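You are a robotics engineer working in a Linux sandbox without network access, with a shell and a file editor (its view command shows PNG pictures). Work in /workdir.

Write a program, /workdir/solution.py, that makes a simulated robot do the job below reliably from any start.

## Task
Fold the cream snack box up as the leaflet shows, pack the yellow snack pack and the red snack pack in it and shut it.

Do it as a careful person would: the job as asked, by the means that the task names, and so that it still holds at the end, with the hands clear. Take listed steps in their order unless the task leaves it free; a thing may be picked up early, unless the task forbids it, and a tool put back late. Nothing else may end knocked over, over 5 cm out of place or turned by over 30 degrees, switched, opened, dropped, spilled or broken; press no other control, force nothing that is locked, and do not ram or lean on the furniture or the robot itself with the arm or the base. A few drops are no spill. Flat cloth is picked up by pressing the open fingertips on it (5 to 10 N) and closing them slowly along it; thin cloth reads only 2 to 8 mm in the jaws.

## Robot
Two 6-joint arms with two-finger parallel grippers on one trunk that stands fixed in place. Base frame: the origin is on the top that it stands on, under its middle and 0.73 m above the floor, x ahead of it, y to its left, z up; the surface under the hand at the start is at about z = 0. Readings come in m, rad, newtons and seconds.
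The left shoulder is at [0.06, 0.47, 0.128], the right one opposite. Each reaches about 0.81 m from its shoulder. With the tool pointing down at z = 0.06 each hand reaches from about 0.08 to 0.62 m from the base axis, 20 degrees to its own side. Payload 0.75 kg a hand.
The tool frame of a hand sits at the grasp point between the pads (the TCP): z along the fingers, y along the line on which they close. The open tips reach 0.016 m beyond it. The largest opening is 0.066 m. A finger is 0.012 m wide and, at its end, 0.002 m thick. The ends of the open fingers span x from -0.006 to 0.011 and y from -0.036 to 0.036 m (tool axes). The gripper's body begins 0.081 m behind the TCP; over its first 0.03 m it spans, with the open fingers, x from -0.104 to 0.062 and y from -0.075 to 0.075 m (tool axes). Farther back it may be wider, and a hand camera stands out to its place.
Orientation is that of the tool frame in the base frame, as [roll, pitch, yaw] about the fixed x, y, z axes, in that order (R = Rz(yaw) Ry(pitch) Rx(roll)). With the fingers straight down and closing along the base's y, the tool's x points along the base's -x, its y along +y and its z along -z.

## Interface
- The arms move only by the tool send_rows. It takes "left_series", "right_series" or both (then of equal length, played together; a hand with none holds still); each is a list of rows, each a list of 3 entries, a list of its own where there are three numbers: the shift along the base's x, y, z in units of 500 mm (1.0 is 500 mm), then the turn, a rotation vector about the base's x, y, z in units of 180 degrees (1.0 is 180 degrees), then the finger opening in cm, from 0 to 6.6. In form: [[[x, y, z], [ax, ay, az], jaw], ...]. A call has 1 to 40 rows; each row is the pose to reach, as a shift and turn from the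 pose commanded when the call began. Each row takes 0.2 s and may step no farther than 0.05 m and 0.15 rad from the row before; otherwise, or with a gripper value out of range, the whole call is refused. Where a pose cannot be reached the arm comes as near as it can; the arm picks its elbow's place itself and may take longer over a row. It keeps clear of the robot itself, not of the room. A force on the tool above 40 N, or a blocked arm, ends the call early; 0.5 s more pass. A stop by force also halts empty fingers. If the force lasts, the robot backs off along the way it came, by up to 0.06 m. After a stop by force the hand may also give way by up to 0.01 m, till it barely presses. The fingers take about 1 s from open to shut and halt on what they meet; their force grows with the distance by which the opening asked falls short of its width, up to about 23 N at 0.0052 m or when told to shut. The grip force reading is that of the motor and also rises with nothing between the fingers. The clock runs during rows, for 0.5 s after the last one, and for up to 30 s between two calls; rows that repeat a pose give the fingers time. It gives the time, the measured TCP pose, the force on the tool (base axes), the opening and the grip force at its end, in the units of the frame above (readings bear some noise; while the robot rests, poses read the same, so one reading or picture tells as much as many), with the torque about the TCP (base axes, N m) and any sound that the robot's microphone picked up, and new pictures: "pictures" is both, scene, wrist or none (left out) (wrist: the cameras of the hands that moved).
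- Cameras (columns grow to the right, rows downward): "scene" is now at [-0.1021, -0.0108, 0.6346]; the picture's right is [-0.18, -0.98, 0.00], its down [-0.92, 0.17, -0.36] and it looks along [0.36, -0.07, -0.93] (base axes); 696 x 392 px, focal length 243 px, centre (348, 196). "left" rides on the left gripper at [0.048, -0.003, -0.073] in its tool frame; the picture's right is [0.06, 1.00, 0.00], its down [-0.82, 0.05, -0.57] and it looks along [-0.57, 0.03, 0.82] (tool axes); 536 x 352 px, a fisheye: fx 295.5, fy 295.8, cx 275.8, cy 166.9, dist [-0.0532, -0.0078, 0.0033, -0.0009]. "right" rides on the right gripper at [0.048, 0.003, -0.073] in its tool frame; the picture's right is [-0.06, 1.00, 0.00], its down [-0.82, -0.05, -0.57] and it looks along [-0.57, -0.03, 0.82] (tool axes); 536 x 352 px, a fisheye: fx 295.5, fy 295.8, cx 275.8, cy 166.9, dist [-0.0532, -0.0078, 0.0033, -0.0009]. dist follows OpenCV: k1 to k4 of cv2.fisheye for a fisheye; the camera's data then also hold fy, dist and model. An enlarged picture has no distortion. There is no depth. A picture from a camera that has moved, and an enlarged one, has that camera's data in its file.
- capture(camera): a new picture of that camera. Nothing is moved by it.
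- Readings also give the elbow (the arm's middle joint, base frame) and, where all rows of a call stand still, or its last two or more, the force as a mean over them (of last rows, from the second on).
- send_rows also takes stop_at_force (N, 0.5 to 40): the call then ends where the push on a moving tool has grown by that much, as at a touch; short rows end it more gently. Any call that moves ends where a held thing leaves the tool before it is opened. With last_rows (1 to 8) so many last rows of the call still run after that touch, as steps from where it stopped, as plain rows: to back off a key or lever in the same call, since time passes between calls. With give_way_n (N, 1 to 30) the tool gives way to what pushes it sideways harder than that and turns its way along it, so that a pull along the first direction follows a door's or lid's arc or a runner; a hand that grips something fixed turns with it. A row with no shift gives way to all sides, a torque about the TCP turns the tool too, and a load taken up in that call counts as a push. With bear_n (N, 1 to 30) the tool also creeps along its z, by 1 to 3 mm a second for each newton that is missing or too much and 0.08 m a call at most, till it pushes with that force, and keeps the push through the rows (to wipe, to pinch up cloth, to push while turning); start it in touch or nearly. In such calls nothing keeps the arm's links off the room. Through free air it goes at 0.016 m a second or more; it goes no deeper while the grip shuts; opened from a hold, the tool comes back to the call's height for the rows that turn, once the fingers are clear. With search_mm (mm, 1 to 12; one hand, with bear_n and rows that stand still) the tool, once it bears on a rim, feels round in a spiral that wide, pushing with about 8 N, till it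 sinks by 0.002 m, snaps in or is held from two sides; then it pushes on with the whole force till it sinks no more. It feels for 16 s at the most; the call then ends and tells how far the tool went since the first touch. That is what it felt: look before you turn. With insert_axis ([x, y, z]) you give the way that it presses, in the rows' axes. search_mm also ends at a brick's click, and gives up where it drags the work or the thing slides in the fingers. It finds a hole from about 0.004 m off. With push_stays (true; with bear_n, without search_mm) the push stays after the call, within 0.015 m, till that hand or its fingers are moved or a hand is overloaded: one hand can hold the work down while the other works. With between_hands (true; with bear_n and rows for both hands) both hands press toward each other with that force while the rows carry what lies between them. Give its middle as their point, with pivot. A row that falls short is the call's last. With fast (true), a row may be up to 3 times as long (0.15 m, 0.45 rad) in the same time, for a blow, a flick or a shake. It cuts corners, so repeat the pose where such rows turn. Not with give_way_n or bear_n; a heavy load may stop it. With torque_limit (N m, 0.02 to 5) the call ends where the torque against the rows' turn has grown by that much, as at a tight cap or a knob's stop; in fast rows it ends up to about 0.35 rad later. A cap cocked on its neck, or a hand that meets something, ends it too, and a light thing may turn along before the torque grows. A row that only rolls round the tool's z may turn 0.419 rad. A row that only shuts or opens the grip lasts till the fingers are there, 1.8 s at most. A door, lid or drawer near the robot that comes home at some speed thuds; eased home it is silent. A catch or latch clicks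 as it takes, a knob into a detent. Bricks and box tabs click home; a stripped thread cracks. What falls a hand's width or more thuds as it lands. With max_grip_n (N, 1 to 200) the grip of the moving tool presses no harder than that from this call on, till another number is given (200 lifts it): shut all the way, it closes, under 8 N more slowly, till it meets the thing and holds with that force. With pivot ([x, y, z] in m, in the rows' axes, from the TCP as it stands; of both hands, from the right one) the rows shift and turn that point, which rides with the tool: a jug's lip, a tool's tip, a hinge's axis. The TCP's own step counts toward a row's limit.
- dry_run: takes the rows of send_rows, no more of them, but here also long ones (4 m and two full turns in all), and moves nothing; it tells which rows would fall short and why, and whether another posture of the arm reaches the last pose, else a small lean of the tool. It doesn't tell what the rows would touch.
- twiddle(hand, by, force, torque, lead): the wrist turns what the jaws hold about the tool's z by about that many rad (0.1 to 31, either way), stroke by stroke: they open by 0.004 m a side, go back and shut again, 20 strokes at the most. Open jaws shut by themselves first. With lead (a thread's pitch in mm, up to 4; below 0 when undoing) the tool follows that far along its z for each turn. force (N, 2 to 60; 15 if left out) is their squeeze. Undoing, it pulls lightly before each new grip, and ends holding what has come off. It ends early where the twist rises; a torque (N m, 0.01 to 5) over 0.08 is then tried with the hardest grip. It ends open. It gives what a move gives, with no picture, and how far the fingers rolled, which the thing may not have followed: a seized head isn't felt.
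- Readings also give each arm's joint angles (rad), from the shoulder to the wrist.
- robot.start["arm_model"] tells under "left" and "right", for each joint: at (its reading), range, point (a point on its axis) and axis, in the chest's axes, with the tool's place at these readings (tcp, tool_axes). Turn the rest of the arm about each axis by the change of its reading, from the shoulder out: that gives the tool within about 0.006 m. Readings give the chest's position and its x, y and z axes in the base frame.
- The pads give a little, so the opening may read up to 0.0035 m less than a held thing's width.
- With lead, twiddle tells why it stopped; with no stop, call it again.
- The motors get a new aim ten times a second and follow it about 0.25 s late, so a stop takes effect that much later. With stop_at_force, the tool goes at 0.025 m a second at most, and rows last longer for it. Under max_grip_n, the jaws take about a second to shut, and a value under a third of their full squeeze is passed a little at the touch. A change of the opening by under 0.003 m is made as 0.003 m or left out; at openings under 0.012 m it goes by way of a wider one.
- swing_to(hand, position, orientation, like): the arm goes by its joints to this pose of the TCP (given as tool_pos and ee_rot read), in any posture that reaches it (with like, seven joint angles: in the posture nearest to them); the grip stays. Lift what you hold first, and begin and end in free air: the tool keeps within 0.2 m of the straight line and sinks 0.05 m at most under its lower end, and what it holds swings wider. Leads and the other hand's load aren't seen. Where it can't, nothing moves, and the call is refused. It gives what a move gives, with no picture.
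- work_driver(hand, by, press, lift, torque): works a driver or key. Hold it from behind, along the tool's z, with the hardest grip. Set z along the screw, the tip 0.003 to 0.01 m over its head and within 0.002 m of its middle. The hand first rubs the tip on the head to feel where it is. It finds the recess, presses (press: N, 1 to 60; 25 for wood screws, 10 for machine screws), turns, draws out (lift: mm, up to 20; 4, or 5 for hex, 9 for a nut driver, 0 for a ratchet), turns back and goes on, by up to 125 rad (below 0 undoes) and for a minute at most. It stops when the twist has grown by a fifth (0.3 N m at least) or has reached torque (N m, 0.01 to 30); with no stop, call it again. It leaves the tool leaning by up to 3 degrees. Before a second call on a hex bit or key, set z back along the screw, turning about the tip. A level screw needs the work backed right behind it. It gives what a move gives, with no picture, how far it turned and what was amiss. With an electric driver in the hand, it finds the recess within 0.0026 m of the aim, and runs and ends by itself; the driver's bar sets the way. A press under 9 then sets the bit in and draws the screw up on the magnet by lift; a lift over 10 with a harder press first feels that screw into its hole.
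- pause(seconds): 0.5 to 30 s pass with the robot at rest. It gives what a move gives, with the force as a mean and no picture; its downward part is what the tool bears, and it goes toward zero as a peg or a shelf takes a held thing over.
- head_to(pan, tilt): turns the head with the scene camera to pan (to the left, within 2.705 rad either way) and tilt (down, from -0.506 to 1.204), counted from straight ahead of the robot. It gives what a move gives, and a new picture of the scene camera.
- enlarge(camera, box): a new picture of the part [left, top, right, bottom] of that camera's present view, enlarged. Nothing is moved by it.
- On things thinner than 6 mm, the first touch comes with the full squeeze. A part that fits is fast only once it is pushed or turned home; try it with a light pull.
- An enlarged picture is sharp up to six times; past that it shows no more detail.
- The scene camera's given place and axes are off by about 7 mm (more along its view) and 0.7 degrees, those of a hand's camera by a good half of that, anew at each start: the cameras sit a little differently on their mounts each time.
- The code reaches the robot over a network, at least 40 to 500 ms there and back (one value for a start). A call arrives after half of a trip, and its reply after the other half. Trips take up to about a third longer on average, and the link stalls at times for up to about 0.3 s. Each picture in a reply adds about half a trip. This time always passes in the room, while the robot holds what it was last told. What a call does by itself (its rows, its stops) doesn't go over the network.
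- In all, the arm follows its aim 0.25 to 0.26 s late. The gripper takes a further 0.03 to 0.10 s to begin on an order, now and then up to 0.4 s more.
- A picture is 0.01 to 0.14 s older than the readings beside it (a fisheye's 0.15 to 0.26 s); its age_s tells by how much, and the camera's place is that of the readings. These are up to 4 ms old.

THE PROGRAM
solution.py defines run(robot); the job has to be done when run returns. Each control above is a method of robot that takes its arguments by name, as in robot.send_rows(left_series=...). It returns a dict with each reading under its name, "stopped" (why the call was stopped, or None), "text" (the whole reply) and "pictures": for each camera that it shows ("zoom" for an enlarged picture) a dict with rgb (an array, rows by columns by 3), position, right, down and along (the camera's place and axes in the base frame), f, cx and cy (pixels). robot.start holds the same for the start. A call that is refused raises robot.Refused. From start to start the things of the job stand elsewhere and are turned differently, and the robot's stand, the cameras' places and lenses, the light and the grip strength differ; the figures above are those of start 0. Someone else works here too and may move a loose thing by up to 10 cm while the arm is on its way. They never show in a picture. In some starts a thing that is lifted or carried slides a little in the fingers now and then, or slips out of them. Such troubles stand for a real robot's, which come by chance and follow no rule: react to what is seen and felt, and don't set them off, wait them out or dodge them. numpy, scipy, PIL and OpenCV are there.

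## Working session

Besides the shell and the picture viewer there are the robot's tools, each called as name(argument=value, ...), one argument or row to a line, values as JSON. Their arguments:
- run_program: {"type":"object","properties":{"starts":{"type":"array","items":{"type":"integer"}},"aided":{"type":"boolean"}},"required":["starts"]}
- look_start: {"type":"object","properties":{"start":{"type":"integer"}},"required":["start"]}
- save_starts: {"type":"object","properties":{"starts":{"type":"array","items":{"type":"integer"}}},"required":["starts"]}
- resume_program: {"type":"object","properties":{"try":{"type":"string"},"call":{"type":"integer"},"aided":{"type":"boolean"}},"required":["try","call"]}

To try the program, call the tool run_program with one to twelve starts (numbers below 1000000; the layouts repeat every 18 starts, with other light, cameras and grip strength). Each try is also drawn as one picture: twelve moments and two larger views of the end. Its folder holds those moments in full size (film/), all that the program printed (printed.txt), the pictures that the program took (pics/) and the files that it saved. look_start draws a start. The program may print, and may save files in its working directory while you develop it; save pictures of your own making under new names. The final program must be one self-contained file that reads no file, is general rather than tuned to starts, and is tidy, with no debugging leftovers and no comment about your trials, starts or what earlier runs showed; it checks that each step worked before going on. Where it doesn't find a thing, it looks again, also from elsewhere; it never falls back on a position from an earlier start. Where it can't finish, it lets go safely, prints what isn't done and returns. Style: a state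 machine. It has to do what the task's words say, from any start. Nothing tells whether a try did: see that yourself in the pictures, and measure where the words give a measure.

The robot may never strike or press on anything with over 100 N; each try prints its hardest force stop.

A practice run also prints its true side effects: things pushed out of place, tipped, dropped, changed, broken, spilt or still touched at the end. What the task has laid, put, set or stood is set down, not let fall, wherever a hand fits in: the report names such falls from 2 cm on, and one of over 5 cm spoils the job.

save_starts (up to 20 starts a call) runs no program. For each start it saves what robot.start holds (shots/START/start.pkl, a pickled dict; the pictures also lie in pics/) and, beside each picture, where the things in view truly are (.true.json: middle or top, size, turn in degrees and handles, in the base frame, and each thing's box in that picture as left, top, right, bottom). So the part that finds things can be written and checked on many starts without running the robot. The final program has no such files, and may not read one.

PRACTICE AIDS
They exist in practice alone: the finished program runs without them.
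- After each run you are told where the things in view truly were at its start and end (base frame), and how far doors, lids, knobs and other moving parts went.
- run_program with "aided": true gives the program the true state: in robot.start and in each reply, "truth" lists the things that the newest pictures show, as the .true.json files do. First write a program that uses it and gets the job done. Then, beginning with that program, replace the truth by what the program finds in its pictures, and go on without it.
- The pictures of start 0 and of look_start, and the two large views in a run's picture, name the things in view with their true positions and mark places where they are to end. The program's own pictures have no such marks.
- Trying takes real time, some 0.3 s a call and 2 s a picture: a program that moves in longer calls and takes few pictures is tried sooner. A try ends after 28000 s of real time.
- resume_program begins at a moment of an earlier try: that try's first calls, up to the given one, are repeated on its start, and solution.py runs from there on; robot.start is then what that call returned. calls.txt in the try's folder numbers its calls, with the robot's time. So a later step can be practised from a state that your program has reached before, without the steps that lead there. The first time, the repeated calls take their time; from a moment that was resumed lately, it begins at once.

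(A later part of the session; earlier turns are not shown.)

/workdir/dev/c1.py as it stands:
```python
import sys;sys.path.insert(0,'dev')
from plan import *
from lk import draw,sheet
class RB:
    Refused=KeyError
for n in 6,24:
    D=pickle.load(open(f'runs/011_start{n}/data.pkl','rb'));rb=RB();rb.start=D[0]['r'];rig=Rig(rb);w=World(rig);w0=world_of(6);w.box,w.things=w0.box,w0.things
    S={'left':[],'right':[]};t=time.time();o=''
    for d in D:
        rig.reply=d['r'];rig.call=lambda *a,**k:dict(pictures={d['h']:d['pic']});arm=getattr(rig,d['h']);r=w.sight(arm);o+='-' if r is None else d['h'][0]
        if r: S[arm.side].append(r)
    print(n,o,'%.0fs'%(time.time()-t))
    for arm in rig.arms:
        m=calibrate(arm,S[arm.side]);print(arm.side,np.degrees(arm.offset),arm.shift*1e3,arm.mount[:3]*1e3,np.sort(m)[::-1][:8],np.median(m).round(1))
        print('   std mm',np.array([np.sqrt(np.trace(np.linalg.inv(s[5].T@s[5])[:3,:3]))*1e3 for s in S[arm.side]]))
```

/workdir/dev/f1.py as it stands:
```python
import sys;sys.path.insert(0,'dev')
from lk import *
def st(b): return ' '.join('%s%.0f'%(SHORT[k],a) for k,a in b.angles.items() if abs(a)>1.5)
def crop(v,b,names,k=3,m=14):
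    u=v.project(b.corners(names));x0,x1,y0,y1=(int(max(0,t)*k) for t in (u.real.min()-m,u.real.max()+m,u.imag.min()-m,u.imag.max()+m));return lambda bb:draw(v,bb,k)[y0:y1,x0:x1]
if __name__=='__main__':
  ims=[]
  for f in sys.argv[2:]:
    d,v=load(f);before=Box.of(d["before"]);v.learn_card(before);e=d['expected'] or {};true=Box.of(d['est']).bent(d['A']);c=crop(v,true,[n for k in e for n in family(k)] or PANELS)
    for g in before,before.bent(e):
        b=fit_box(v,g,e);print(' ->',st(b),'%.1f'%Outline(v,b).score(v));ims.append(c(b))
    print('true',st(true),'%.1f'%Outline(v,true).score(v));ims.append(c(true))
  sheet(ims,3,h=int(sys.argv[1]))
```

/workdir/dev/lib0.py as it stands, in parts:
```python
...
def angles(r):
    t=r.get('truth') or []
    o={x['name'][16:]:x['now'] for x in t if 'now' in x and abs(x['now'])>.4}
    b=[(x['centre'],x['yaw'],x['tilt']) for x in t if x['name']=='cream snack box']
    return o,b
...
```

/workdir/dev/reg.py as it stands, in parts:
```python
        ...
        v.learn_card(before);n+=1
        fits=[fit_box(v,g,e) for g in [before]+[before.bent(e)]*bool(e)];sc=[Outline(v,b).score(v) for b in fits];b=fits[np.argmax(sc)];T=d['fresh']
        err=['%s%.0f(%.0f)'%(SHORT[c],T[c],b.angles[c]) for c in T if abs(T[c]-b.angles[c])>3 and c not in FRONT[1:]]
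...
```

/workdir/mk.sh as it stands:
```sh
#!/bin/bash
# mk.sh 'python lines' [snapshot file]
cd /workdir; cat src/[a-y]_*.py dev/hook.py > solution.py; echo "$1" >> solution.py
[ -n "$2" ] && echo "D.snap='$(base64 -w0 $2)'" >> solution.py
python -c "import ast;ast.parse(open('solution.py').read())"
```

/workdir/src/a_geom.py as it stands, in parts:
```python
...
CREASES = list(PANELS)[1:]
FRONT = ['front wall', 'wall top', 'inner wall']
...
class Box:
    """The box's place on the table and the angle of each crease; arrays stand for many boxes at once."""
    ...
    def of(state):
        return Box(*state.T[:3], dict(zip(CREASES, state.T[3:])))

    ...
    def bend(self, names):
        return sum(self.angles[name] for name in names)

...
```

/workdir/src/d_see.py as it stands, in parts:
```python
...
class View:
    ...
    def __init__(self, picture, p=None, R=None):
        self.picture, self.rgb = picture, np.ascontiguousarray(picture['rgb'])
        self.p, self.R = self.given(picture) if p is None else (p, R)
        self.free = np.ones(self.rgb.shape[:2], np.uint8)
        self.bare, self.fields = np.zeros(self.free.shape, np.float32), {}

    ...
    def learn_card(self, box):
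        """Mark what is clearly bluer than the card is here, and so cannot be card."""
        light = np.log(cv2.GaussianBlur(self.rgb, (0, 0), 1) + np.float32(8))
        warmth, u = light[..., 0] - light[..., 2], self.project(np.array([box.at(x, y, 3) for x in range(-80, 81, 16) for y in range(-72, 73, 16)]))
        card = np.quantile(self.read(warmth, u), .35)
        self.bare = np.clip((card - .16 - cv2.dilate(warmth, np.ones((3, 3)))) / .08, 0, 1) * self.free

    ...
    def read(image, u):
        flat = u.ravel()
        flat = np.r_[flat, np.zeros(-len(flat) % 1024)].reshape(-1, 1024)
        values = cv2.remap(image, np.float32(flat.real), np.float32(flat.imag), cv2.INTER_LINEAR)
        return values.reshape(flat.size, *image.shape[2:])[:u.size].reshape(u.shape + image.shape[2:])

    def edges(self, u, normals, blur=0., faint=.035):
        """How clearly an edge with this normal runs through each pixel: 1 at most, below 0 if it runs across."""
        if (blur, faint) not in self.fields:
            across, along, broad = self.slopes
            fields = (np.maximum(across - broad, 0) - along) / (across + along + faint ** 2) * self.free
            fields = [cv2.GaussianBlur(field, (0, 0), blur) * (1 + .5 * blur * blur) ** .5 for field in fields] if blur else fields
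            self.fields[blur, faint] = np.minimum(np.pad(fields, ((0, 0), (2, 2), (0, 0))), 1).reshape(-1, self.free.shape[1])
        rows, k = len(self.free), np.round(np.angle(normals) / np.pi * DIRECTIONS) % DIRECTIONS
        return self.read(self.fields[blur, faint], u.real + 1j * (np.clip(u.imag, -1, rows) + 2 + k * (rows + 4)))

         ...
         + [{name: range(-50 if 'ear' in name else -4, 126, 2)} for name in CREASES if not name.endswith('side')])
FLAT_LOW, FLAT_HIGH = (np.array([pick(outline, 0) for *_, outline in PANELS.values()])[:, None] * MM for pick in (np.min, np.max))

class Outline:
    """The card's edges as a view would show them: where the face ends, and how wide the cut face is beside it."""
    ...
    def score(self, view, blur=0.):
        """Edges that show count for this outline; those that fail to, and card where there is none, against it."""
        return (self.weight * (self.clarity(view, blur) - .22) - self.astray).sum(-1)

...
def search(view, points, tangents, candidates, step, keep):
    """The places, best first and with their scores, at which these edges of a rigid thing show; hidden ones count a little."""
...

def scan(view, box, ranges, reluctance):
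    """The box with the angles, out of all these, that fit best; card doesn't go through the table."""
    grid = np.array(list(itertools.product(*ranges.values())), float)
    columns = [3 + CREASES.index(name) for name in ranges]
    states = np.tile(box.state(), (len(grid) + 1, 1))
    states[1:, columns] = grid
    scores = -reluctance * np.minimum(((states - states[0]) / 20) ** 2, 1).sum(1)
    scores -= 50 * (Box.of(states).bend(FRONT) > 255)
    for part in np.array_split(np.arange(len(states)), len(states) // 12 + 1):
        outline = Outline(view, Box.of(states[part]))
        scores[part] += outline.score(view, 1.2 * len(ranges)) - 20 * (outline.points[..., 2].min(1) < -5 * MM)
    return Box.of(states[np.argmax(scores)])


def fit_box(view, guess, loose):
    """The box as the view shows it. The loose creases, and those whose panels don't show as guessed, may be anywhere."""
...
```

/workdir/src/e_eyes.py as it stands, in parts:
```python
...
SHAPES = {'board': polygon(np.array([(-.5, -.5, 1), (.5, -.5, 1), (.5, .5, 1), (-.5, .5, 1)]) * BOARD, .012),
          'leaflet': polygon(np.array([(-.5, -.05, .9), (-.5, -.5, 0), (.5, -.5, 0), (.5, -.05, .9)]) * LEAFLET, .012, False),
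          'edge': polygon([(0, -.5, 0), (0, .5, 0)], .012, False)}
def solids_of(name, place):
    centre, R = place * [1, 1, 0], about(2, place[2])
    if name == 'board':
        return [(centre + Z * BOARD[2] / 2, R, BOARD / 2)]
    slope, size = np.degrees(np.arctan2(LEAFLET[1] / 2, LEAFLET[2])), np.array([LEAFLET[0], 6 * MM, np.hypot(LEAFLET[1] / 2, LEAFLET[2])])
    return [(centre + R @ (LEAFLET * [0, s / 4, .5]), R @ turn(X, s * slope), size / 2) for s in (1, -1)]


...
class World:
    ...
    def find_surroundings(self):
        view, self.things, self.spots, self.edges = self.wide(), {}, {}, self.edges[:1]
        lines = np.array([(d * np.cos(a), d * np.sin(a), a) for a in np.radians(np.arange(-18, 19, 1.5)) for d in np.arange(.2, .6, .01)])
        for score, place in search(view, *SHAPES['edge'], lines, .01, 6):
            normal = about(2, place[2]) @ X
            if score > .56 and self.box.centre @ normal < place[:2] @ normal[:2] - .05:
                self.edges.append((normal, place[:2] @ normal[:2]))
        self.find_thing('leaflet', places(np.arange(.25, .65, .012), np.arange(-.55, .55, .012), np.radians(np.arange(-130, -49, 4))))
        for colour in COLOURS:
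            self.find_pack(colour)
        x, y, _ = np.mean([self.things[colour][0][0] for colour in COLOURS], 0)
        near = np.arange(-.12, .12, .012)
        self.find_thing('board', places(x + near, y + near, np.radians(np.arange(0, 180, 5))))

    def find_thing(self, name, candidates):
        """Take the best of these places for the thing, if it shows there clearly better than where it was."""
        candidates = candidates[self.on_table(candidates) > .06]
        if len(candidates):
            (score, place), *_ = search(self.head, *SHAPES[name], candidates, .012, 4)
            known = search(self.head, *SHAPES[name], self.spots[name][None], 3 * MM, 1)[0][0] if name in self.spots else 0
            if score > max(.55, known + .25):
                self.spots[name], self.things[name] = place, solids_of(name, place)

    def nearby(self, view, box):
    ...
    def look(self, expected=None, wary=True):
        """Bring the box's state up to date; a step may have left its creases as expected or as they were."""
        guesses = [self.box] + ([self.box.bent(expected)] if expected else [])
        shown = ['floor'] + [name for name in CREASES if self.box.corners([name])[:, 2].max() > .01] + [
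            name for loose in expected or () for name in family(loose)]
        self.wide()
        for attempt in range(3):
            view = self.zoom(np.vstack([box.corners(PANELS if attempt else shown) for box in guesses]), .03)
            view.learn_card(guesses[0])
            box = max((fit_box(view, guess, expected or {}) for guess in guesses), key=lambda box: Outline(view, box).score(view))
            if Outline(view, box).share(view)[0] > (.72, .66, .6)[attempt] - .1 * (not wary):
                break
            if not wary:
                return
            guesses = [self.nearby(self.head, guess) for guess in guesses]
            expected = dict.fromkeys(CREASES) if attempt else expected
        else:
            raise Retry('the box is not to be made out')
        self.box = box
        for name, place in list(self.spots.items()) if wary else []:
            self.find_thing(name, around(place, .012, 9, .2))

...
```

```bash
cd /workdir && export OMP_NUM_THREADS=1 OPENBLAS_NUM_THREADS=1 && python - <<'E'
import re
p='src/d_see.py';s=open(p).read()
s=s.replace('''def scan(view, box, ranges, reluctance):''','''def far_fetched(box):
    """What speaks against a front wall that stands upright with nothing to hold it: it would spring back."""
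    return 50 * ((box.angles['front wall'] > 72) & (box.bend(FRONT) < 200))


def scan(view, box, ranges, reluctance):''')
s=s.replace('''    scores -= 50 * (Box.of(states).bend(FRONT) > 255)
''','''    scores -= 50 * (Box.of(states).bend(FRONT) > 255) + far_fetched(Box.of(states))
''')
open(p,'w').write(s)
p='src/e_eyes.py';s=open(p).read()
s=s.replace('''            box = max((fit_box(view, guess, expected or {}) for guess in guesses), key=lambda box: Outline(view, box).score(view))
''','''            box = max((fit_box(view, guess, expected or {}) for guess in guesses),
                      key=lambda box: Outline(view, box).score(view) - far_fetched(box))
''')
open(p,'w').write(s)
p='dev/reg.py';s=open(p).read()
s=s.replace("sc=[Outline(v,b).score(v) for b in fits]","sc=[Outline(v,b).score(v)-far_fetched(b) for b in fits]")
open(p,'w').write(s)
E
(python dev/f1.py 200 runs/076_start6/look0482.pkl runs/076_start8/look0421.pkl; python dev/c1.py) > /tmp/o1 2>&1 &
(python dev/v5.py 0; python dev/v5.py 1) > /tmp/o2 2>&1; wait; cat /tmp/o1 /tmp/o2
```

```text
 -> F95 T11 I110 LS85 LF86 LB92 RS88 RF86 RB90 84.9
 -> F90 T80 I99 LS90 LF90 LB91 RS90 RF90 RB89 87.5
true F90 T79 I100 LS89 LF90 LB92 RS89 RF90 RB90 87.4
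 -> F88 T9 I121 LS89 LF95 LB91 RS92 RF90 RB88 82.0
 -> F90 T80 I99 LS90 LF90 LB91 RS90 RF90 RB88 83.8
true F90 T80 I99 LS91 LF90 LB91 RS91 RF90 RB88 71.5
6 rrrrr-rrrrrrr-rrr-r-rrrrrrrrlll-lllllllllllllllll-lll-ll 20s
left [-0.7  0.7 -0.1  3.4  0.7 -0.8] [ 1.5 -3.9 -0.8] [-0.6 -0.9  4.3] [5.4 4.7 4.5 3.4 2.9 1.5 1.4 1.3] 1.0
   std mm [1.1 1.3 3.1 1.3 1.6 1.5 1.  0.9 1.  1.8 0.9 1.7 1.1 1.1 1.  0.9 0.9 1.1 1.1 0.9 1.2 1.9 1.  2.6 1.1]
right [-0.7 -0.2  0.1  1.8 -3.  -1.4] [-10.7   0.    0.1] [ 1.3 -0.2 -1.5] [4.3 1.6 1.2 1.1 0.9 0.9 0.9 0.8] 0.7
   std mm [1.8 1.3 1.8 1.2 1.2 1.1 2.1 1.5 1.6 1.3 1.4 1.4 1.3 1.2 2.1 1.3 1.1 1.9 2.  1.  1.4 1.3 1.7 1.8]
24 rrrrr-rrrrrrr-rrr-rrrrrrrrrrlll-lllllllllllll-lllllll-ll 22s
left [-0.7  0.7 -0.   3.6  0.7 -0.6] [ 2.1 -5.1  0.6] [-0.9  3.9  1. ] [1.7 1.6 1.3 1.3 1.2 1.1 1.  1. ] 0.8
   std mm [1.1 1.1 1.5 1.7 1.5 1.5 1.1 0.9 1.  1.4 0.9 1.4 1.1 1.1 1.3 0.8 1.2 1.1 1.  1.1 1.4 1.  1.1 1.9 1.1]
right [-0.7 -0.3  0.2  1.8 -3.  -0.8] [-11.3  -0.9   0.1] [-2.1 -1.7  2.9] [5.2 3.8 1.5 1.3 1.1 1.1 0.8 0.7] 0.7
   std mm [1.7 1.3 1.7 1.2 1.1 1.  2.1 1.2 1.5 1.3 1.3 1.9 1.3 1.1 1.8 1.3 1.1 1.1 1.9 1.9 1.  1.4 1.4 1.5 1.6]
4 box e3 0.72 3s edge 0.41:582 0.40:582 leaflet 0.63:e8 0.53:e4 board 0.76:e-1 0.46:e-1
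8 box e20 0.55 3s edge 0.63:399 0.53:585 leaflet 0.49:e-1 0.48:e-1 board 0.57:e19 0.51:e20
14 box e14 0.76 3s edge 0.53:554 0.49:509 leaflet 0.52:e-1 0.52:e-1 board 0.78:e12 0.50:e31
0 box e5 0.94 3s edge 0.38:370 0.38:369 leaflet 0.61:e3 0.48:e136 board 0.74:e2 0.42:e14
2 box e3 0.88 3s edge 0.43:381 0.41:502 leaflet 0.60:e11 0.49:e147 board 0.76:e3 0.43:e16
7 box e9 0.97 3s edge 0.37:360 0.36:361 leaflet 0.63:e10 0.53:e131 board 0.77:e8 0.77:e8
10 box e10 0.90 3s edge 0.36:341 0.36:340 leaflet 0.62:e10 0.59:e113 board 0.72:e-1 0.72:e-1
12 box e9 0.95 3s edge 0.35:298 0.35:297 leaflet 0.65:e9 0.58:e108 board 0.73:e-1 0.73:e-1
17 box e8 0.95 3s edge 0.37:390 0.37:391 leaflet 0.69:e5 0.59:e124 board 0.79:e-1 0.46:e-1
5 box e3 0.95 3s edge 0.67:329 0.54:541 leaflet 0.56:e-1 0.52:e-1 board 0.81:e2 0.79:e2
13 box e11 0.92 3s edge 0.38:288 0.38:289 leaflet 0.64:e12 0.62:e115 board 0.70:e-1 0.43:e-1
15 box e2 0.90 3s edge 0.37:382 0.37:383 leaflet 0.64:e4 0.63:e4 board 0.78:e-1 0.40:e-1
1 box e3 0.91 3s edge 0.34:401 0.34:401 leaflet 0.58:e6 0.58:e6 board 0.76:e5 0.45:e29
3 box e13 0.94 3s edge 0.36:320 0.25:436 leaflet 0.67:e14 0.54:e126 board 0.74:e17 0.74:e17
9 box e7 0.97 3s edge 0.36:477 0.35:476 leaflet 0.51:e133 0.50:e53 board 0.76:e14 0.76:e14
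11 box e19 0.91 3s edge 0.41:510 0.40:509 leaflet 0.56:e17 0.52:e135 board 0.75:e23 0.45:e12
16 box e7 0.89 3s edge 0.39:321 0.38:323 leaflet 0.66:e6 0.54:e124 board 0.74:e-1 0.47:e-1
6 box e18 0.81 3s edge 0.37:375 0.37:375 leaflet 0.68:e25 0.59:e154 board 0.75:e19 0.42:e28
```

```bash
cd /workdir && export OMP_NUM_THREADS=1 OPENBLAS_NUM_THREADS=1 && python - <<'E'
import re
p='src/d_see.py';s=open(p).read()
a=s.index('def far_fetched');b=s.index('def scan(')
s=s[:a]+s[b:]
s=s.replace('''    scores -= 50 * (Box.of(states).bend(FRONT) > 255) + far_fetched(Box.of(states))
''','')
a=s.index('SCANS = ');b=s.index('FLAT_LOW, FLAT_HIGH')
s=s[:a]+'''RANGES = {name: range(-50 if 'ear' in name else -4, 70 if name == 'front wall' else 126, 2) for name in CREASES}
SCANS = ([{name: RANGES[name]} for name in CREASES if name.endswith('side')]
         + [{'front wall': range(0, 70, 5), 'inner wall': range(-6, 100, 6)}, {'back wall': range(0, 94, 4), 'lid': range(-3, 99, 3)}]
         + [{name: RANGES[name]} for name in CREASES if not name.endswith('side')])
'''+s[b:]
s=s.replace("self.bare, self.fields = np.zeros(self.free.shape, np.float32), {}","self.bare, self.shadows, self.fields = np.zeros(self.free.shape, np.float32), 0, {}")
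s=s.replace('''        """Mark what is clearly bluer than the card is here, and so cannot be card."""''','''        """Mark what is clearly bluer than the card is here, and so cannot be card; from now on, pass over the soft edges of shadows."""
        self.shadows = 1''')
s=s.replace("np.maximum(across - broad, 0)","np.maximum(across - broad * self.shadows, 0)")
open(p,'w').write(s)
p='src/e_eyes.py';s=open(p).read()
s=s.replace('''            box = max((fit_box(view, guess, expected or {}) for guess in guesses),
                      key=lambda box: Outline(view, box).score(view) - far_fetched(box))
''','''            box = max((fit_box(view, guess, expected or {}) for guess in guesses), key=lambda box: Outline(view, box).score(view))
''')
open(p,'w').write(s)
p='dev/reg.py';s=open(p).read()
s=s.replace("-far_fetched(b)","")
open(p,'w').write(s)
E
(python dev/f1.py 200 runs/076_start6/look0482.pkl runs/076_start8/look0421.pkl; python dev/c1.py | grep -v std) > /tmp/o1 2>&1 &
(python dev/v5.py 0; python dev/v5.py 1) > /tmp/o2 2>&1; wait; cat /tmp/o1 /tmp/o2
```

```text
 -> F67 I45 LS85 LF94 LB91 RS88 RF87 RB90 63.7
 -> F90 T80 I99 LS90 LF90 LB91 RS90 RF90 RB89 87.5
true F90 T79 I100 LS89 LF90 LB92 RS89 RF90 RB90 87.4
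 -> F53 T6 I96 LS89 LF94 LB91 RS92 RF90 RB88 18.4
 -> F90 T80 I99 LS90 LF90 LB91 RS90 RF90 RB88 83.8
true F90 T80 I99 LS91 LF90 LB91 RS91 RF90 RB88 71.5
6 rrrrr-rrrrrrr-rrr-r-rrrrrrrrlll-llllll-llllllllllllll-ll 23s
left [-0.7  0.5  0.   3.4  0.8 -0.8] [ 1.4 -4.6 -2.6] [-0.6 -0.6  3.9] [5.5 3.7 3.5 3.3 2.9 2.3 1.9 1.4] 1.1
right [-0.7 -0.1  0.1  1.8 -3.  -1.4] [-10.3  -0.2   0.3] [ 1.3 -0.1 -1.4] [4.2 4.1 1.3 1.2 1.  1.  0.9 0.9] 0.7
24 rrrrr-rrrrrrr-rrr-rrrrrrrrrrlll-lllllllllllllllllllll-ll 22s
left [-0.7  0.7  0.   3.5  0.7 -0.6] [ 2.3 -5.1  0.5] [-0.9  3.9  1.1] [1.6 1.2 1.1 1.1 1.1 1.1 1.  1. ] 0.8
right [-0.7 -0.2  0.2  1.8 -3.  -0.8] [-11.1  -1.    0.5] [-2.2 -1.8  3. ] [6.  3.9 1.3 1.2 1.2 0.9 0.9 0.8] 0.7
4 box e3 0.82 3s edge 0.45:582 0.45:583 leaflet 0.80:e10 0.70:e10 board 0.91:e-1 0.91:e-1
8 box e18 0.85 3s edge 0.86:398 0.86:399 leaflet 0.62:e-1 0.59:e-1 board 0.81:e19 0.79:e20
14 box e13 0.93 3s edge 0.66:340 0.55:538 leaflet 0.61:e-1 0.60:e-1 board 0.92:e12 0.92:e12
0 box e5 0.93 3s edge 0.47:367 0.46:369 leaflet 0.78:e2 0.78:e1 board 0.91:e2 0.88:e2
2 box e3 0.96 3s edge 0.51:381 0.49:380 leaflet 0.74:e11 0.71:e9 board 0.92:e3 0.82:e4
7 box e8 0.98 3s edge 0.44:360 0.42:363 leaflet 0.77:e11 0.73:e15 board 0.93:e8 0.93:e8
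10 box e10 0.97 3s edge 0.43:340 0.42:341 leaflet 0.74:e9 0.73:e8 board 0.91:e-1 0.91:e-1
12 box e9 0.95 3s edge 0.41:297 0.41:298 leaflet 0.78:e9 0.71:e112 board 0.92:e-1 0.92:e-1
17 box e8 0.98 3s edge 0.44:390 0.44:390 leaflet 0.82:e5 0.79:e5 board 0.94:e-1 0.94:e-1
5 box e3 0.97 3s edge 0.86:329 0.56:495 leaflet 0.64:e-1 0.64:e-1 board 0.94:e2 0.93:e2
13 box e11 0.97 3s edge 0.46:288 0.46:289 leaflet 0.76:e115 0.75:e12 board 0.90:e-1 0.90:e-1
15 box e2 0.96 3s edge 0.44:383 0.44:382 leaflet 0.76:e4 0.76:e4 board 0.94:e-1 0.58:e-1
1 box e3 0.96 3s edge 0.41:400 0.41:401 leaflet 0.77:e6 0.67:e11 board 0.93:e5 0.93:e5
3 box e13 0.97 3s edge 0.44:320 0.43:319 leaflet 0.83:e14 0.82:e15 board 0.93:e17 0.93:e17
9 box e7 0.98 3s edge 0.42:356 0.41:486 leaflet 0.69:e2 0.69:e2 board 0.92:e14 0.92:e14
11 box e19 0.96 3s edge 0.44:384 0.43:510 leaflet 0.66:e5 0.66:e5 board 0.92:e23 0.92:e23
16 box e7 0.93 2s edge 0.47:320 0.47:320 leaflet 0.82:e4 0.79:e6 board 0.92:e-1 0.77:e-1
6 box e16 0.94 2s edge 0.44:376 0.44:376 leaflet 0.81:e25 0.81:e25 board 0.91:e19 0.91:e19
```

```bash
cd /workdir && python - <<'E'
p='src/e_eyes.py';s=open(p).read()
s=s.replace("if score > .56 and","if score > .6 and")
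s=s.replace('''        """Take the best of these places for the thing, if it shows there clearly better than where it was."""''','''        """Take the best of these places for the thing, if it shows there clearly better than where it was.

        Where another place fits it about as well, that is kept clear of too.
        """''')
s=s.replace('''            (score, place), *_ = search(self.head, *SHAPES[name], candidates, .012, 4)
''','''            (score, place), *others = search(self.head, *SHAPES[name], candidates, .012, 4)
''')
s=s.replace('''                self.spots[name], self.things[name] = place, solids_of(name, place)
''','''                rivals = [other for fit, other in others if fit > score - .04 and .04 < np.linalg.norm((other - place)[:2]) < .2]
                self.spots[name], self.things[name] = place, [solid for at in [place] + rivals[:1] for solid in solids_of(name, at)]
''')
open(p,'w').write(s)
E
./mk.sh "D.notes=('Crimp','Twist','Pack','Shut')"
```

```text
(no output)
```

run_program(
  starts=[0,1,2,3,13,14],
  aided=true,
)

```text
start 0: the program ran to its end; ended at 1311 s after 582 calls; force stops 0; side effects: none; picture: runs/077_start0/film.png
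truly, at the start (base frame, m): cream snack box middle [0.124, -0.226, 0.002], turned -169.0 degrees; yellow snack pack middle [0.212, 0.21, 0.02], turned -50.0 degrees; cream snack box inside top [0.124, -0.228, 0.003], turned -169.0 degrees; red snack pack middle [0.275, 0.14, 0.02], turned -46.0 degrees; box leaflet middle [0.458, -0.204, 0.133], turned -92.0 degrees; cream snack box left front ear middle [0.219, -0.092, 0.002], turned to -0.0 degrees (shut 90.0, open 0.0); small board middle [0.244, 0.175, 0.005], turned -48.0 degrees; cream snack box left back ear middle [0.263, -0.312, 0.002], turned to 0.0 degrees (shut 90.0, open 0.0); cream snack box left side middle [0.241, -0.203, 0.002], turned to 0.0 degrees (shut 90.0, open 0.0); cream snack box inner wall middle [0.09, -0.06, 0.002], turned to -0.0 degrees (shut 90.0, open 0.0); cream snack box wall top middle [0.096, -0.088, 0.002], turned to -0.0 degrees (shut 90.0, open 0.0); cream snack box left lid wing middle [0.275, -0.423, 0.002], turned to 0.0 degrees (shut 90.0, open 0.0); cream snack box front wall middle [0.102, -0.116, 0.002], turned to -0.0 degrees (shut 90.0, open 0.0); cream snack box back wall middle [0.146, -0.336, 0.002], turned to -0.0 degrees (shut 90.0, open 0.0); cream snack box lid middle [0.168, -0.441, 0.002], turned to 0.0 degrees (shut 90.0, open 0.0); cream snack box right front ear middle [-0.016, -0.14, 0.002], turned to -0.0 degrees (shut 90.0, open 0.0)
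truly, at the end (base frame, m): cream snack box middle [0.112, -0.226, 0.002], turned -171.0 degrees; yellow snack pack middle [0.212, 0.21, 0.02], turned -50.0 degrees; cream snack box inside top [0.112, -0.227, 0.003], turned -171.0 degrees; red snack pack middle [0.275, 0.14, 0.02], turned -46.0 degrees; cream snack box left lid wing middle [0.256, -0.427, 0.002], turned to 0.0 degrees (shut 90.0, open 0.0); box leaflet middle [0.458, -0.204, 0.133], turned -92.0 degrees; cream snack box left back ear middle [0.248, -0.316, 0.002], turned to 0.1 degrees (shut 90.0, open 0.0); cream snack box lid flap middle [0.165, -0.543, 0.002], turned to 0.0 degrees (shut 90.0, open 0.0); cream snack box lid middle [0.148, -0.442, 0.002], turned to 0.0 degrees (shut 90.0, open 0.0); cream snack box back wall middle [0.13, -0.336, 0.002], turned to -0.0 degrees (shut 90.0, open 0.0); cream snack box left side middle [0.23, -0.206, 0.002], turned to 0.1 degrees (shut 90.0, open 0.0)
truly, parts that move: cream snack box left front ear turns from 90 (shut) to 0 (open) degrees: -0 at the start, -0 to -0 on the way, -0 at the end; cream snack box left back ear turns from 90 (shut) to 0 (open) degrees: 0 at the start, 0 to 0.1 on the way, 0.1 at the end; cream snack box left side turns from 90 (shut) to 0 (open) degrees: 0 at the start, 0 to 0.2 on the way, 0.1 at the end; cream snack box inner wall turns from 90 (shut) to 0 (open) degrees: -0 at the start, -0 to -0 on the way, -0 at the end; cream snack box wall top turns from 90 (shut) to 0 (open) degrees: -0 at the start, -0 to -0 on the way, -0 at the end; cream snack box left lid wing turns from 90 (shut) to 0 (open) degrees: 0 at the start, 0 to 0.1 on the way, 0 at the end; cream snack box front wall turns from 90 (shut) to 0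 (open) degrees: -0 at the start, -0 to 0.1 on the way, 0 at the end; cream snack box back wall turns from 90 (shut) to 0 (open) degrees: -0 at the start, -0 to 0.1 on the way, -0 at the end
While raising the sides: stopped in row 4 (left hand): the arm was blocked (hand on something outside); the commanded pose is now the measured one
While raising the sides: stopped in row 4 (left hand): the arm was blocked (hand on something outside); the commanded pose is now the measured one
While raising the sides: stopped in row 4 (left hand): the arm was blocked (hand on something outside); the commanded pose is now the measured one
While raising the sides: stopped in row 4 (left hand): the arm was blocked (hand on something outside); the commanded pose is now the measured one
While raising the sides: stopped in row 4 (left hand): the arm was blocked (hand on something outside); the commanded pose is now the measured one
While raising the sides: stopped in row 4 (left hand): the arm was blocked (hand on something outside); the commanded pose is now the measured one
While raising the sides: stopped in row 4 (left hand): the arm was blocked (hand on something outside); the commanded pose is now the measured one
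While raising the sides: stopped in row 4 (left hand): the arm was blocked (hand on something outside); the commanded pose is now the measured one
While raising the sides: stopped in row 4 (left hand): the arm was blocked (hand on something outside); the commanded pose is now the measured one
While raising the sides: stopped in row 4 (left hand): the arm was blocked (hand on something outside); the commanded pose is now the measured one
Stopped, as it went wrong too often. Not done: raising the sides; folding the ears in; rolling the front wall in; raising the back wall; folding the wings in; folding the flap in; packing the snack packs; shutting the lid; seeing that the lid stays shut

start 1: the program ran to its end; ended at 2062 s after 733 calls; force stops 1, the hardest at 40 N; side effects: none; picture: runs/077_start1/film.png
truly, at the start (base frame, m): cream snack box middle [0.104, -0.173, 0.002], turned 162.0 degrees; yellow snack pack middle [0.176, 0.221, 0.02], turned 107.0 degrees; cream snack box inside top [0.104, -0.174, 0.003], turned 162.0 degrees; red snack pack middle [0.145, 0.31, 0.02], turned 111.0 degrees; box leaflet middle [0.481, -0.107, 0.133], turned -100.0 degrees; cream snack box left front ear middle [0.253, -0.102, 0.002], turned to -0.0 degrees (shut 90.0, open 0.0); cream snack box left side middle [0.218, -0.209, 0.002], turned to 0.0 degrees (shut 90.0, open 0.0); small board middle [0.161, 0.266, 0.005], turned 109.0 degrees; cream snack box front wall middle [0.139, -0.066, 0.002], turned to -0.0 degrees (shut 90.0, open 0.0); cream snack box wall top middle [0.148, -0.038, 0.002], turned to -0.0 degrees (shut 90.0, open 0.0); cream snack box inner wall middle [0.157, -0.011, 0.002], turned to -0.0 degrees (shut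 90.0, open 0.0); cream snack box left back ear middle [0.184, -0.316, 0.002], turned to 0.0 degrees (shut 90.0, open 0.0); cream snack box back wall middle [0.07, -0.279, 0.002], turned to -0.0 degrees (shut 90.0, open 0.0); cream snack box right front ear middle [0.025, -0.029, 0.002], turned to -0.0 degrees (shut 90.0, open 0.0); cream snack box right side middle [-0.009, -0.136, 0.002], turned to 0.0 degrees (shut 90.0, open 0.0); cream snack box left lid wing middle [0.14, -0.418, 0.002], turned to 0.0 degrees (shut 90.0, open 0.0)
truly, at the end (base frame, m): cream snack box middle [0.218, -0.056, 0.002], turned 175.0 degrees; yellow snack pack middle [0.176, 0.221, 0.02], turned 107.0 degrees; cream snack box inside top [0.217, -0.058, 0.003], turned 175.0 degrees; red snack pack middle [0.145, 0.31, 0.02], turned 111.0 degrees; cream snack box left lid wing middle [0.307, -0.288, 0.002], turned to 0.1 degrees (shut 90.0, open 0.0); cream snack box lid flap middle [0.19, -0.377, 0.002], turned to 0.4 degrees (shut 90.0, open 0.0); cream snack box lid middle [0.199, -0.275, 0.002], turned to -0.0 degrees (shut 90.0, open 0.0); small board middle [0.161, 0.266, 0.005], turned 109.0 degrees; box leaflet middle [0.481, -0.107, 0.133], turned -100.0 degrees; cream snack box left back ear middle [0.275, -0.146, 0.027], turned to 88.1 degrees (shut 90.0, open 0.0)
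truly, parts that move: cream snack box left front ear turns from 90 (shut) to 0 (open) degrees: -0 at the start, -46.7 to 154.5 on the way, 89.6 at the end; cream snack box left side turns from 90 (shut) to 0 (open) degrees: 0 at the start, 0 to 151.1 on the way, 90.1 at the end; cream snack box front wall turns from 90 (shut) to 0 (open) degrees: -0 at the start, -0 to 90.5 on the way, 89.5 at the end; cream snack box wall top turns from 90 (shut) to 0 (open) degrees: -0 at the start, -0.3 to 96.8 on the way, 80.6 at the end; cream snack box inner wall turns from 90 (shut) to 0 (open) degrees: -0 at the start, -1.6 to 111.1 on the way, 98.5 at the end; cream snack box left back ear turns from 90 (shut) to 0 (open) degrees: 0 at the start, -46.7 to 154.1 on the way, 88.1 at the end; cream snack box back wall turns from 90 (shut) to 0 (open) degrees: -0 at the start, -0.1 to 0.2 on the way, 0 at the end; cream snack box right front ear turns from 90 (shut) to 0 (open) degrees: -0 at the start, -51.6 to 160.1 on the way, 89.6 at the end
While raising the sides: stopped in row 3 (left hand): the force on the tool passed its limit at 40 N (the readings are from after the stop); the commanded pose is now the measured one
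While raising the back wall: a pose was out of reach
While raising the back wall: a pose was out of reach
Stopped, as it went wrong too often. Not done: raising the back wall; folding the wings in; folding the flap in; packing the snack packs; shutting the lid; seeing that the lid stays shut

start 2: the program ran to its end; ended at 1604 s after 697 calls; force stops 0; side effects: none; picture: runs/077_start2/film.png
truly, at the start (base frame, m): cream snack box middle [0.085, -0.192, 0.002], turned 161.0 degrees; yellow snack pack middle [0.235, 0.097, 0.02], turned 79.0 degrees; cream snack box inside top [0.084, -0.194, 0.003], turned 161.0 degrees; red snack pack middle [0.25, 0.19, 0.02], turned 83.0 degrees; cream snack box left front ear middle [0.234, -0.125, 0.002], turned to -0.0 degrees (shut 90.0, open 0.0); cream snack box inner wall middle [0.14, -0.032, 0.002], turned to -0.0 degrees (shut 90.0, open 0.0); small board middle [0.243, 0.143, 0.005], turned 81.0 degrees; cream snack box wall top middle [0.131, -0.059, 0.002], turned to -0.0 degrees (shut 90.0, open 0.0); cream snack box front wall middle [0.121, -0.086, 0.002], turned to -0.0 degrees (shut 90.0, open 0.0); box leaflet middle [0.442, -0.215, 0.133], turned -98.0 degrees; cream snack box left side middle [0.198, -0.231, 0.002], turned to 0.0 degrees (shut 90.0, open 0.0); cream snack box right front ear middle [0.008, -0.047, 0.002], turned to -0.0 degrees (shut 90.0, open 0.0); cream snack box left back ear middle [0.161, -0.337, 0.002], turned to 0.0 degrees (shut 90.0, open 0.0); cream snack box left lid wing middle [0.115, -0.438, 0.002], turned to 0.0 degrees (shut 90.0, open 0.0); cream snack box right side middle [-0.029, -0.153, 0.002], turned to 0.0 degrees (shut 90.0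, open 0.0); cream snack box back wall middle [0.048, -0.298, 0.002], turned to -0.0 degrees (shut 90.0, open 0.0)
truly, at the end (base frame, m): cream snack box middle [0.201, -0.109, 0.002], turned 175.0 degrees; yellow snack pack middle [0.234, 0.104, 0.02], turned 77.0 degrees; cream snack box inside top [0.201, -0.111, 0.003], turned 175.0 degrees; red snack pack middle [0.253, 0.196, 0.02], turned 81.0 degrees; box leaflet middle [0.442, -0.215, 0.133], turned -98.0 degrees; cream snack box left lid wing middle [0.289, -0.341, 0.002], turned to 0.1 degrees (shut 90.0, open 0.0); cream snack box lid flap middle [0.171, -0.429, 0.002], turned to 0.0 degrees (shut 90.0, open 0.0); cream snack box lid middle [0.181, -0.327, 0.002], turned to -0.1 degrees (shut 90.0, open 0.0); cream snack box left back ear middle [0.259, -0.196, 0.028], turned to 93.3 degrees (shut 90.0, open 0.0); cream snack box back wall middle [0.191, -0.221, 0.002], turned to 0.1 degrees (shut 90.0, open 0.0)
truly, parts that move: cream snack box left front ear turns from 90 (shut) to 0 (open) degrees: -0 at the start, -36.4 to 155.4 on the way, 89.6 at the end; cream snack box inner wall turns from 90 (shut) to 0 (open) degrees: -0 at the start, -0 to 111.9 on the way, 101.4 at the end; cream snack box wall top turns from 90 (shut) to 0 (open) degrees: -0 at the start, -0 to 93.5 on the way, 77.6 at the end; cream snack box front wall turns from 90 (shut) to 0 (open) degrees: -0 at the start, -0 to 90.5 on the way, 89.6 at the end; cream snack box left side turns from 90 (shut) to 0 (open) degrees: 0 at the start, 0 to 148.8 on the way, 88.9 at the end; cream snack box right front ear turns from 90 (shut) to 0 (open) degrees: -0 at the start, -30.6 to 168.2 on the way, 89.6 at the end; cream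 snack box left back ear turns from 90 (shut) to 0 (open) degrees: 0 at the start, -36.3 to 158.7 on the way, 93.3 at the end; cream snack box left lid wing turns from 90 (shut) to 0 (open) degrees: 0 at the start, 0 to 0.1 on the way, 0.1 at the end
While raising the back wall: a pose was out of reach
While raising the back wall: a pose was out of reach
While raising the back wall: a pose was out of reach
While raising the back wall: a pose was out of reach
While raising the back wall: a pose was out of reach
Stopped, as it went wrong too often. Not done: raising the back wall; folding the wings in; folding the flap in; packing the snack packs; shutting the lid; seeing that the lid stays shut

start 3: the program ran to its end; ended at 2863 s after 1128 calls; force stops 14, the hardest at 46 N; side effects: none; picture: runs/077_start3/film.png
truly, at the start (base frame, m): cream snack box middle [0.098, -0.185, 0.002], turned 149.0 degrees; yellow snack pack middle [0.164, 0.213, 0.02], turned 171.0 degrees; cream snack box inside top [0.097, -0.186, 0.003], turned 149.0 degrees; red snack pack middle [0.071, 0.224, 0.02], turned 175.0 degrees; box leaflet middle [0.45, -0.164, 0.133], turned -79.0 degrees; cream snack box left front ear middle [0.258, -0.15, 0.002], turned to -0.0 degrees (shut 90.0, open 0.0); cream snack box inner wall middle [0.185, -0.039, 0.002], turned to -0.0 degrees (shut 90.0, open 0.0); cream snack box wall top middle [0.17, -0.064, 0.002], turned to -0.0 degrees (shut 90.0, open 0.0); cream snack box front wall middle [0.155, -0.088, 0.002], turned to -0.0 degrees (shut 90.0, open 0.0); cream snack box left side middle [0.2, -0.246, 0.002], turned to 0.0 degrees (shut 90.0, open 0.0); small board middle [0.118, 0.218, 0.005],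 turned 173.0 degrees; cream snack box right front ear middle [0.053, -0.027, 0.002], turned to -0.0 degrees (shut 90.0, open 0.0); cream snack box left back ear middle [0.143, -0.342, 0.002], turned to 0.0 degrees (shut 90.0, open 0.0); cream snack box right side middle [-0.005, -0.123, 0.002], turned to 0.0 degrees (shut 90.0, open 0.0); cream snack box back wall middle [0.04, -0.281, 0.002], turned to -0.0 degrees (shut 90.0, open 0.0)
truly, at the end (base frame, m): cream snack box middle [0.199, -0.065, 0.002], turned -175.0 degrees; yellow snack pack middle [0.164, 0.213, 0.02], turned 171.0 degrees; cream snack box inside top [0.199, -0.067, 0.003], turned -175.0 degrees; red snack pack middle [0.071, 0.224, 0.02], turned 175.0 degrees; cream snack box lid flap middle [0.227, -0.379, 0.052], turned to 1.1 degrees (shut 90.0, open 0.0); cream snack box left lid wing middle [0.327, -0.274, 0.024], turned to 0.1 degrees (shut 90.0, open 0.0); cream snack box lid middle [0.218, -0.281, 0.024], turned to 15.6 degrees (shut 90.0, open 0.0); box leaflet middle [0.45, -0.164, 0.133], turned -79.0 degrees; cream snack box right lid wing middle [0.109, -0.294, 0.024], turned to 0.1 degrees (shut 90.0, open 0.0)
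truly, parts that move: cream snack box left front ear turns from 90 (shut) to 0 (open) degrees: -0 at the start, -49.8 to 156.4 on the way, 89.6 at the end; cream snack box inner wall turns from 90 (shut) to 0 (open) degrees: -0 at the start, -1.2 to 110.9 on the way, 98.8 at the end; cream snack box wall top turns from 90 (shut) to 0 (open) degrees: -0 at the start, -0.2 to 98.3 on the way, 80.3 at the end; cream snack box front wall turns from 90 (shut) to 0 (open) degrees: -0 at the start, -0 to 90.6 on the way, 89.5 at the end; cream snack box left side turns from 90 (shut) to 0 (open) degrees: 0 at the start, 0 to 152.1 on the way, 91.1 at the end; cream snack box right front ear turns from 90 (shut) to 0 (open) degrees: -0 at the start, -28.9 to 154.1 on the way, 89.6 at the end; cream snack box left back ear turns from 90 (shut) to 0 (open) degrees: 0 at the start, -49.7 to 157.6 on the way, 92.3 at the end; cream snack box right side turns from 90 (shut) to 0 (open) degrees: 0 at the start, 0 to 147.1 on the way, 89.9 at the end
folding the ears in: stopped in row 17 (right hand): the force on the tool passed its limit at 44 N (the readings are from after the stop); the commanded pose is now the measured one
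While folding the ears in: stopped in row 16 (right hand): the force on the tool passed its limit at 41 N (the readings are from after the stop); the commanded pose is now the measured one
While folding the ears in: stopped in row 15 (right hand): the force on the tool passed its limit at 42 N (the readings are from after the stop); the commanded pose is now the measured one
While folding the ears in: stopped in row 15 (right hand): the force on the tool passed its limit at 42 N (the readings are from after the stop); the commanded pose is now the measured one
While folding the ears in: stopped in row 15 (right hand): the force on the tool passed its limit at 42 N (the readings are from after the stop); the commanded pose is now the measured one
While folding the ears in: stopped in row 15 (right hand): the force on the tool passed its limit at 42 N (the readings are from after the stop); the commanded pose is now the measured one
While folding the ears in: stopped in row 14 (right hand): the force on the tool passed its limit at 44 N (the readings are from after the stop); the commanded pose is now the measured one
While folding the ears in: stopped in row 14 (right hand): the force on the tool passed its limit at 44 N (the readings are from after the stop); the commanded pose is now the measured one
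While folding the ears in: stopped in row 14 (right hand): the force on the tool passed its limit at 42 N (the readings are from after the stop); the commanded pose is now the measured one
While folding the ears in: stopped in row 14 (right hand): the force on the tool passed its limit at 46 N (the readings are from after the stop); the commanded pose is now the measured one
While folding the ears in: stopped in row 14 (right hand): the force on the tool passed its limit at 44 N (the readings are from after the stop); the commanded pose is now the measured one
While folding the ears in: stopped in row 14 (right hand): the force on the tool passed its limit at 41 N (the readings are from after the stop); the commanded pose is now the measured one
While folding the ears in: a pose was out of reach
Stopped, as it went wrong too often. Not done: raising the back wall; folding the wings in; folding the flap in; packing the snack packs; shutting the lid; seeing that the lid stays shut

start 13: the program ran to its end; ended at 1408 s after 598 calls; force stops 0; side effects: none; picture: runs/077_start13/film.png
truly, at the start (base frame, m): cream snack box middle [0.095, -0.253, 0.002], turned -168.0 degrees; yellow snack pack middle [0.159, 0.133, 0.02], turned 54.0 degrees; cream snack box inside top [0.095, -0.255, 0.003], turned -168.0 degrees; red snack pack middle [0.211, 0.211, 0.02], turned 58.0 degrees; cream snack box left lid wing middle [0.247, -0.449, 0.002], turned to 0.0 degrees (shut 90.0, open 0.0); box leaflet middle [0.381, -0.262, 0.133], turned -90.0 degrees; cream snack box left back ear middle [0.234, -0.338, 0.002], turned to 0.0 degrees (shut 90.0, open 0.0); cream snack box lid flap middle [0.16, -0.568, 0.002], turned to 0.0 degrees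 (shut 90.0, open 0.0); cream snack box lid middle [0.139, -0.468, 0.002], turned to 0.0 degrees (shut 90.0, open 0.0); cream snack box back wall middle [0.117, -0.363, 0.002], turned to -0.0 degrees (shut 90.0, open 0.0); cream snack box left side middle [0.212, -0.229, 0.002], turned to 0.0 degrees (shut 90.0, open 0.0)
truly, at the end (base frame, m): cream snack box middle [0.084, -0.262, 0.002], turned -166.0 degrees; yellow snack pack middle [0.159, 0.133, 0.02], turned 54.0 degrees; cream snack box inside top [0.084, -0.263, 0.003], turned -166.0 degrees; red snack pack middle [0.211, 0.211, 0.02], turned 58.0 degrees; box leaflet middle [0.381, -0.262, 0.133], turned -90.0 degrees; cream snack box left lid wing middle [0.245, -0.45, 0.002], turned to 0.0 degrees (shut 90.0, open 0.0); cream snack box left back ear middle [0.227, -0.34, 0.002], turned to 0.2 degrees (shut 90.0, open 0.0); cream snack box lid flap middle [0.164, -0.573, 0.002], turned to 0.0 degrees (shut 90.0, open 0.0); cream snack box lid middle [0.138, -0.474, 0.002], turned to 0.0 degrees (shut 90.0, open 0.0); cream snack box back wall middle [0.112, -0.37, 0.002], turned to -0.0 degrees (shut 90.0, open 0.0); cream snack box left side middle [0.2, -0.232, 0.002], turned to 0.0 degrees (shut 90.0, open 0.0)
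truly, parts that move: cream snack box left lid wing turns from 90 (shut) to 0 (open) degrees: 0 at the start, 0 to 0 on the way, 0 at the end; cream snack box left back ear turns from 90 (shut) to 0 (open) degrees: 0 at the start, 0 to 0.2 on the way, 0.2 at the end; cream snack box lid flap turns from 90 (shut) to 0 (open) degrees: 0 at the start, 0 to 0 on the way, 0 at the end; cream snack box lid turns from 90 (shut) to 0 (open) degrees: 0 at the start, -0.1 to 0 on the way, 0 at the end; cream snack box back wall turns from 90 (shut) to 0 (open) degrees: -0 at the start, -0 to 0.1 on the way, -0 at the end; cream snack box left side turns from 90 (shut) to 0 (open) degrees: 0 at the start, 0 to 0.2 on the way, 0 at the end; cream snack box front wall turns from 90 (shut) to 0 (open) degrees: -0 at the start, -0 to 0.1 on the way, 0 at the end; cream snack box wall top turns from 90 (shut) to 0 (open) degrees: -0 at the start, -0 to -0 on the way, -0 at the end
While raising the sides: stopped in row 4 (left hand): the arm was blocked (hand on something outside); the commanded pose is now the measured one
While raising the sides: stopped in row 4 (left hand): the arm was blocked (hand on something outside); the commanded pose is now the measured one
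While raising the sides: stopped in row 4 (left hand): the arm was blocked (hand on something outside); the commanded pose is now the measured one
While raising the sides: stopped in row 4 (left hand): the arm was blocked (hand on something outside); the commanded pose is now the measured one
While raising the sides: stopped in row 4 (left hand): the arm was blocked (hand on something outside); the commanded pose is now the measured one
While raising the sides: stopped in row 4 (left hand): the arm was blocked (hand on something outside); the commanded pose is now the measured one
While raising the sides: stopped in row 4 (left hand): the arm was blocked (hand on something outside); the commanded pose is now the measured one
While raising the sides: stopped in row 4 (left hand): the arm was blocked (hand on something outside); the commanded pose is now the measured one
While raising the sides: stopped in row 4 (left hand): the arm was blocked (hand on something outside); the commanded pose is now the measured one
While raising the sides: stopped in row 4 (left hand): the arm was blocked (hand on something outside); the commanded pose is now the measured one
Stopped, as it went wrong too often. Not done: raising the sides; folding the ears in; rolling the front wall in; raising the back wall; folding the wings in; folding the flap in; packing the snack packs; shutting the lid; seeing that the lid stays shut

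start 14: the program ran to its end; ended at 2622 s after 1119 calls; force stops 0; side effects: none; picture: runs/077_start14/film.png
truly, at the start (base frame, m): cream snack box middle [0.188, 0.069, 0.002], turned -7.0 degrees; yellow snack pack middle [0.157, -0.205, 0.02], turned -82.0 degrees; cream snack box inside top [0.188, 0.071, 0.003], turned -7.0 degrees; red snack pack middle [0.174, -0.298, 0.02], turned -78.0 degrees; cream snack box right side middle [0.307, 0.054, 0.002], turned to 0.0 degrees (shut 90.0, open 0.0); cream snack box right front ear middle [0.292, -0.058, 0.002], turned to -0.0 degrees (shut 90.0, open 0.0); cream snack box right back ear middle [0.32, 0.165, 0.002], turned to 0.0 degrees (shut 90.0, open 0.0); cream snack box front wall middle [0.174, -0.043, 0.002], turned to -0.0 degrees (shut 90.0, open 0.0); cream snack box wall top middle [0.17, -0.071, 0.002], turned to -0.0 degrees (shut 90.0, open 0.0); cream snack box back wall middle [0.202, 0.18, 0.002], turned to -0.0 degrees (shut 90.0, open 0.0); cream snack box inner wall middle [0.167, -0.099, 0.002], turned to -0.0 degrees (shut 90.0, open 0.0); cream snack box right lid wing middle [0.324, 0.276, 0.002], turned to 0.0 degrees (shut 90.0, open 0.0); small board middle [0.165, -0.252, 0.005], turned -80.0 degrees; cream snack box left side middle [0.069, 0.084, 0.002], turned to 0.0 degrees (shut 90.0, open 0.0); cream snack box lid middle [0.215, 0.286, 0.002], turned to -0.0 degrees (shut 90.0, open 0.0); cream snack box left front ear middle [0.055, -0.028, 0.002], turned to -0.0 degrees (shut 90.0, open 0.0)
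truly, at the end (base frame, m): cream snack box middle [0.161, 0.048, 0.002], turned -104.0 degrees; yellow snack pack middle [0.147, -0.011, 0.014], turned -104.0 degrees; cream snack box inside top [0.163, 0.048, 0.003], turned -104.0 degrees; red snack pack middle [0.162, 0.041, 0.014], turned -104.0 degrees; small board middle [0.165, -0.252, 0.005], turned -80.0 degrees
truly, parts that move: cream snack box right side turns from 90 (shut) to 0 (open) degrees: 0 at the start, 0 to 148.7 on the way, 89.8 at the end; cream snack box right front ear turns from 90 (shut) to 0 (open) degrees: -0 at the start, -36.9 to 153.3 on the way, 89.6 at the end; cream snack box right back ear turns from 90 (shut) to 0 (open) degrees: 0 at the start, -36.9 to 148.1 on the way, 89.5 at the end; cream snack box front wall turns from 90 (shut) to 0 (open) degrees: -0 at the start, -0 to 90.6 on the way, 89.5 at the end; cream snack box wall top turns from 90 (shut) to 0 (open) degrees: -0 at the start, -0.6 to 97.8 on the way, 93.6 at the end; cream snack box back wall turns from 90 (shut) to 0 (open) degrees: -0 at the start, -1.1 to 90.5 on the way, 87.7 at the end; cream snack box inner wall turns from 90 (shut) to 0 (open) degrees: -0 at the start, -1.6 to 112.7 on the way, 85.6 at the end; cream snack box right lid wing turns from 90 (shut) to 0 (open) degrees: 0 at the start, 0 to 160.1 on the way, 88.7 at the end
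While raising the sides: a pose was out of reach
While raising the sides: a pose was out of reach
While folding the ears in: a pose was out of reach
While folding the ears in: a pose was out of reach
While raising the back wall: a pose was out of reach
The box is folded, packed and shut.
```

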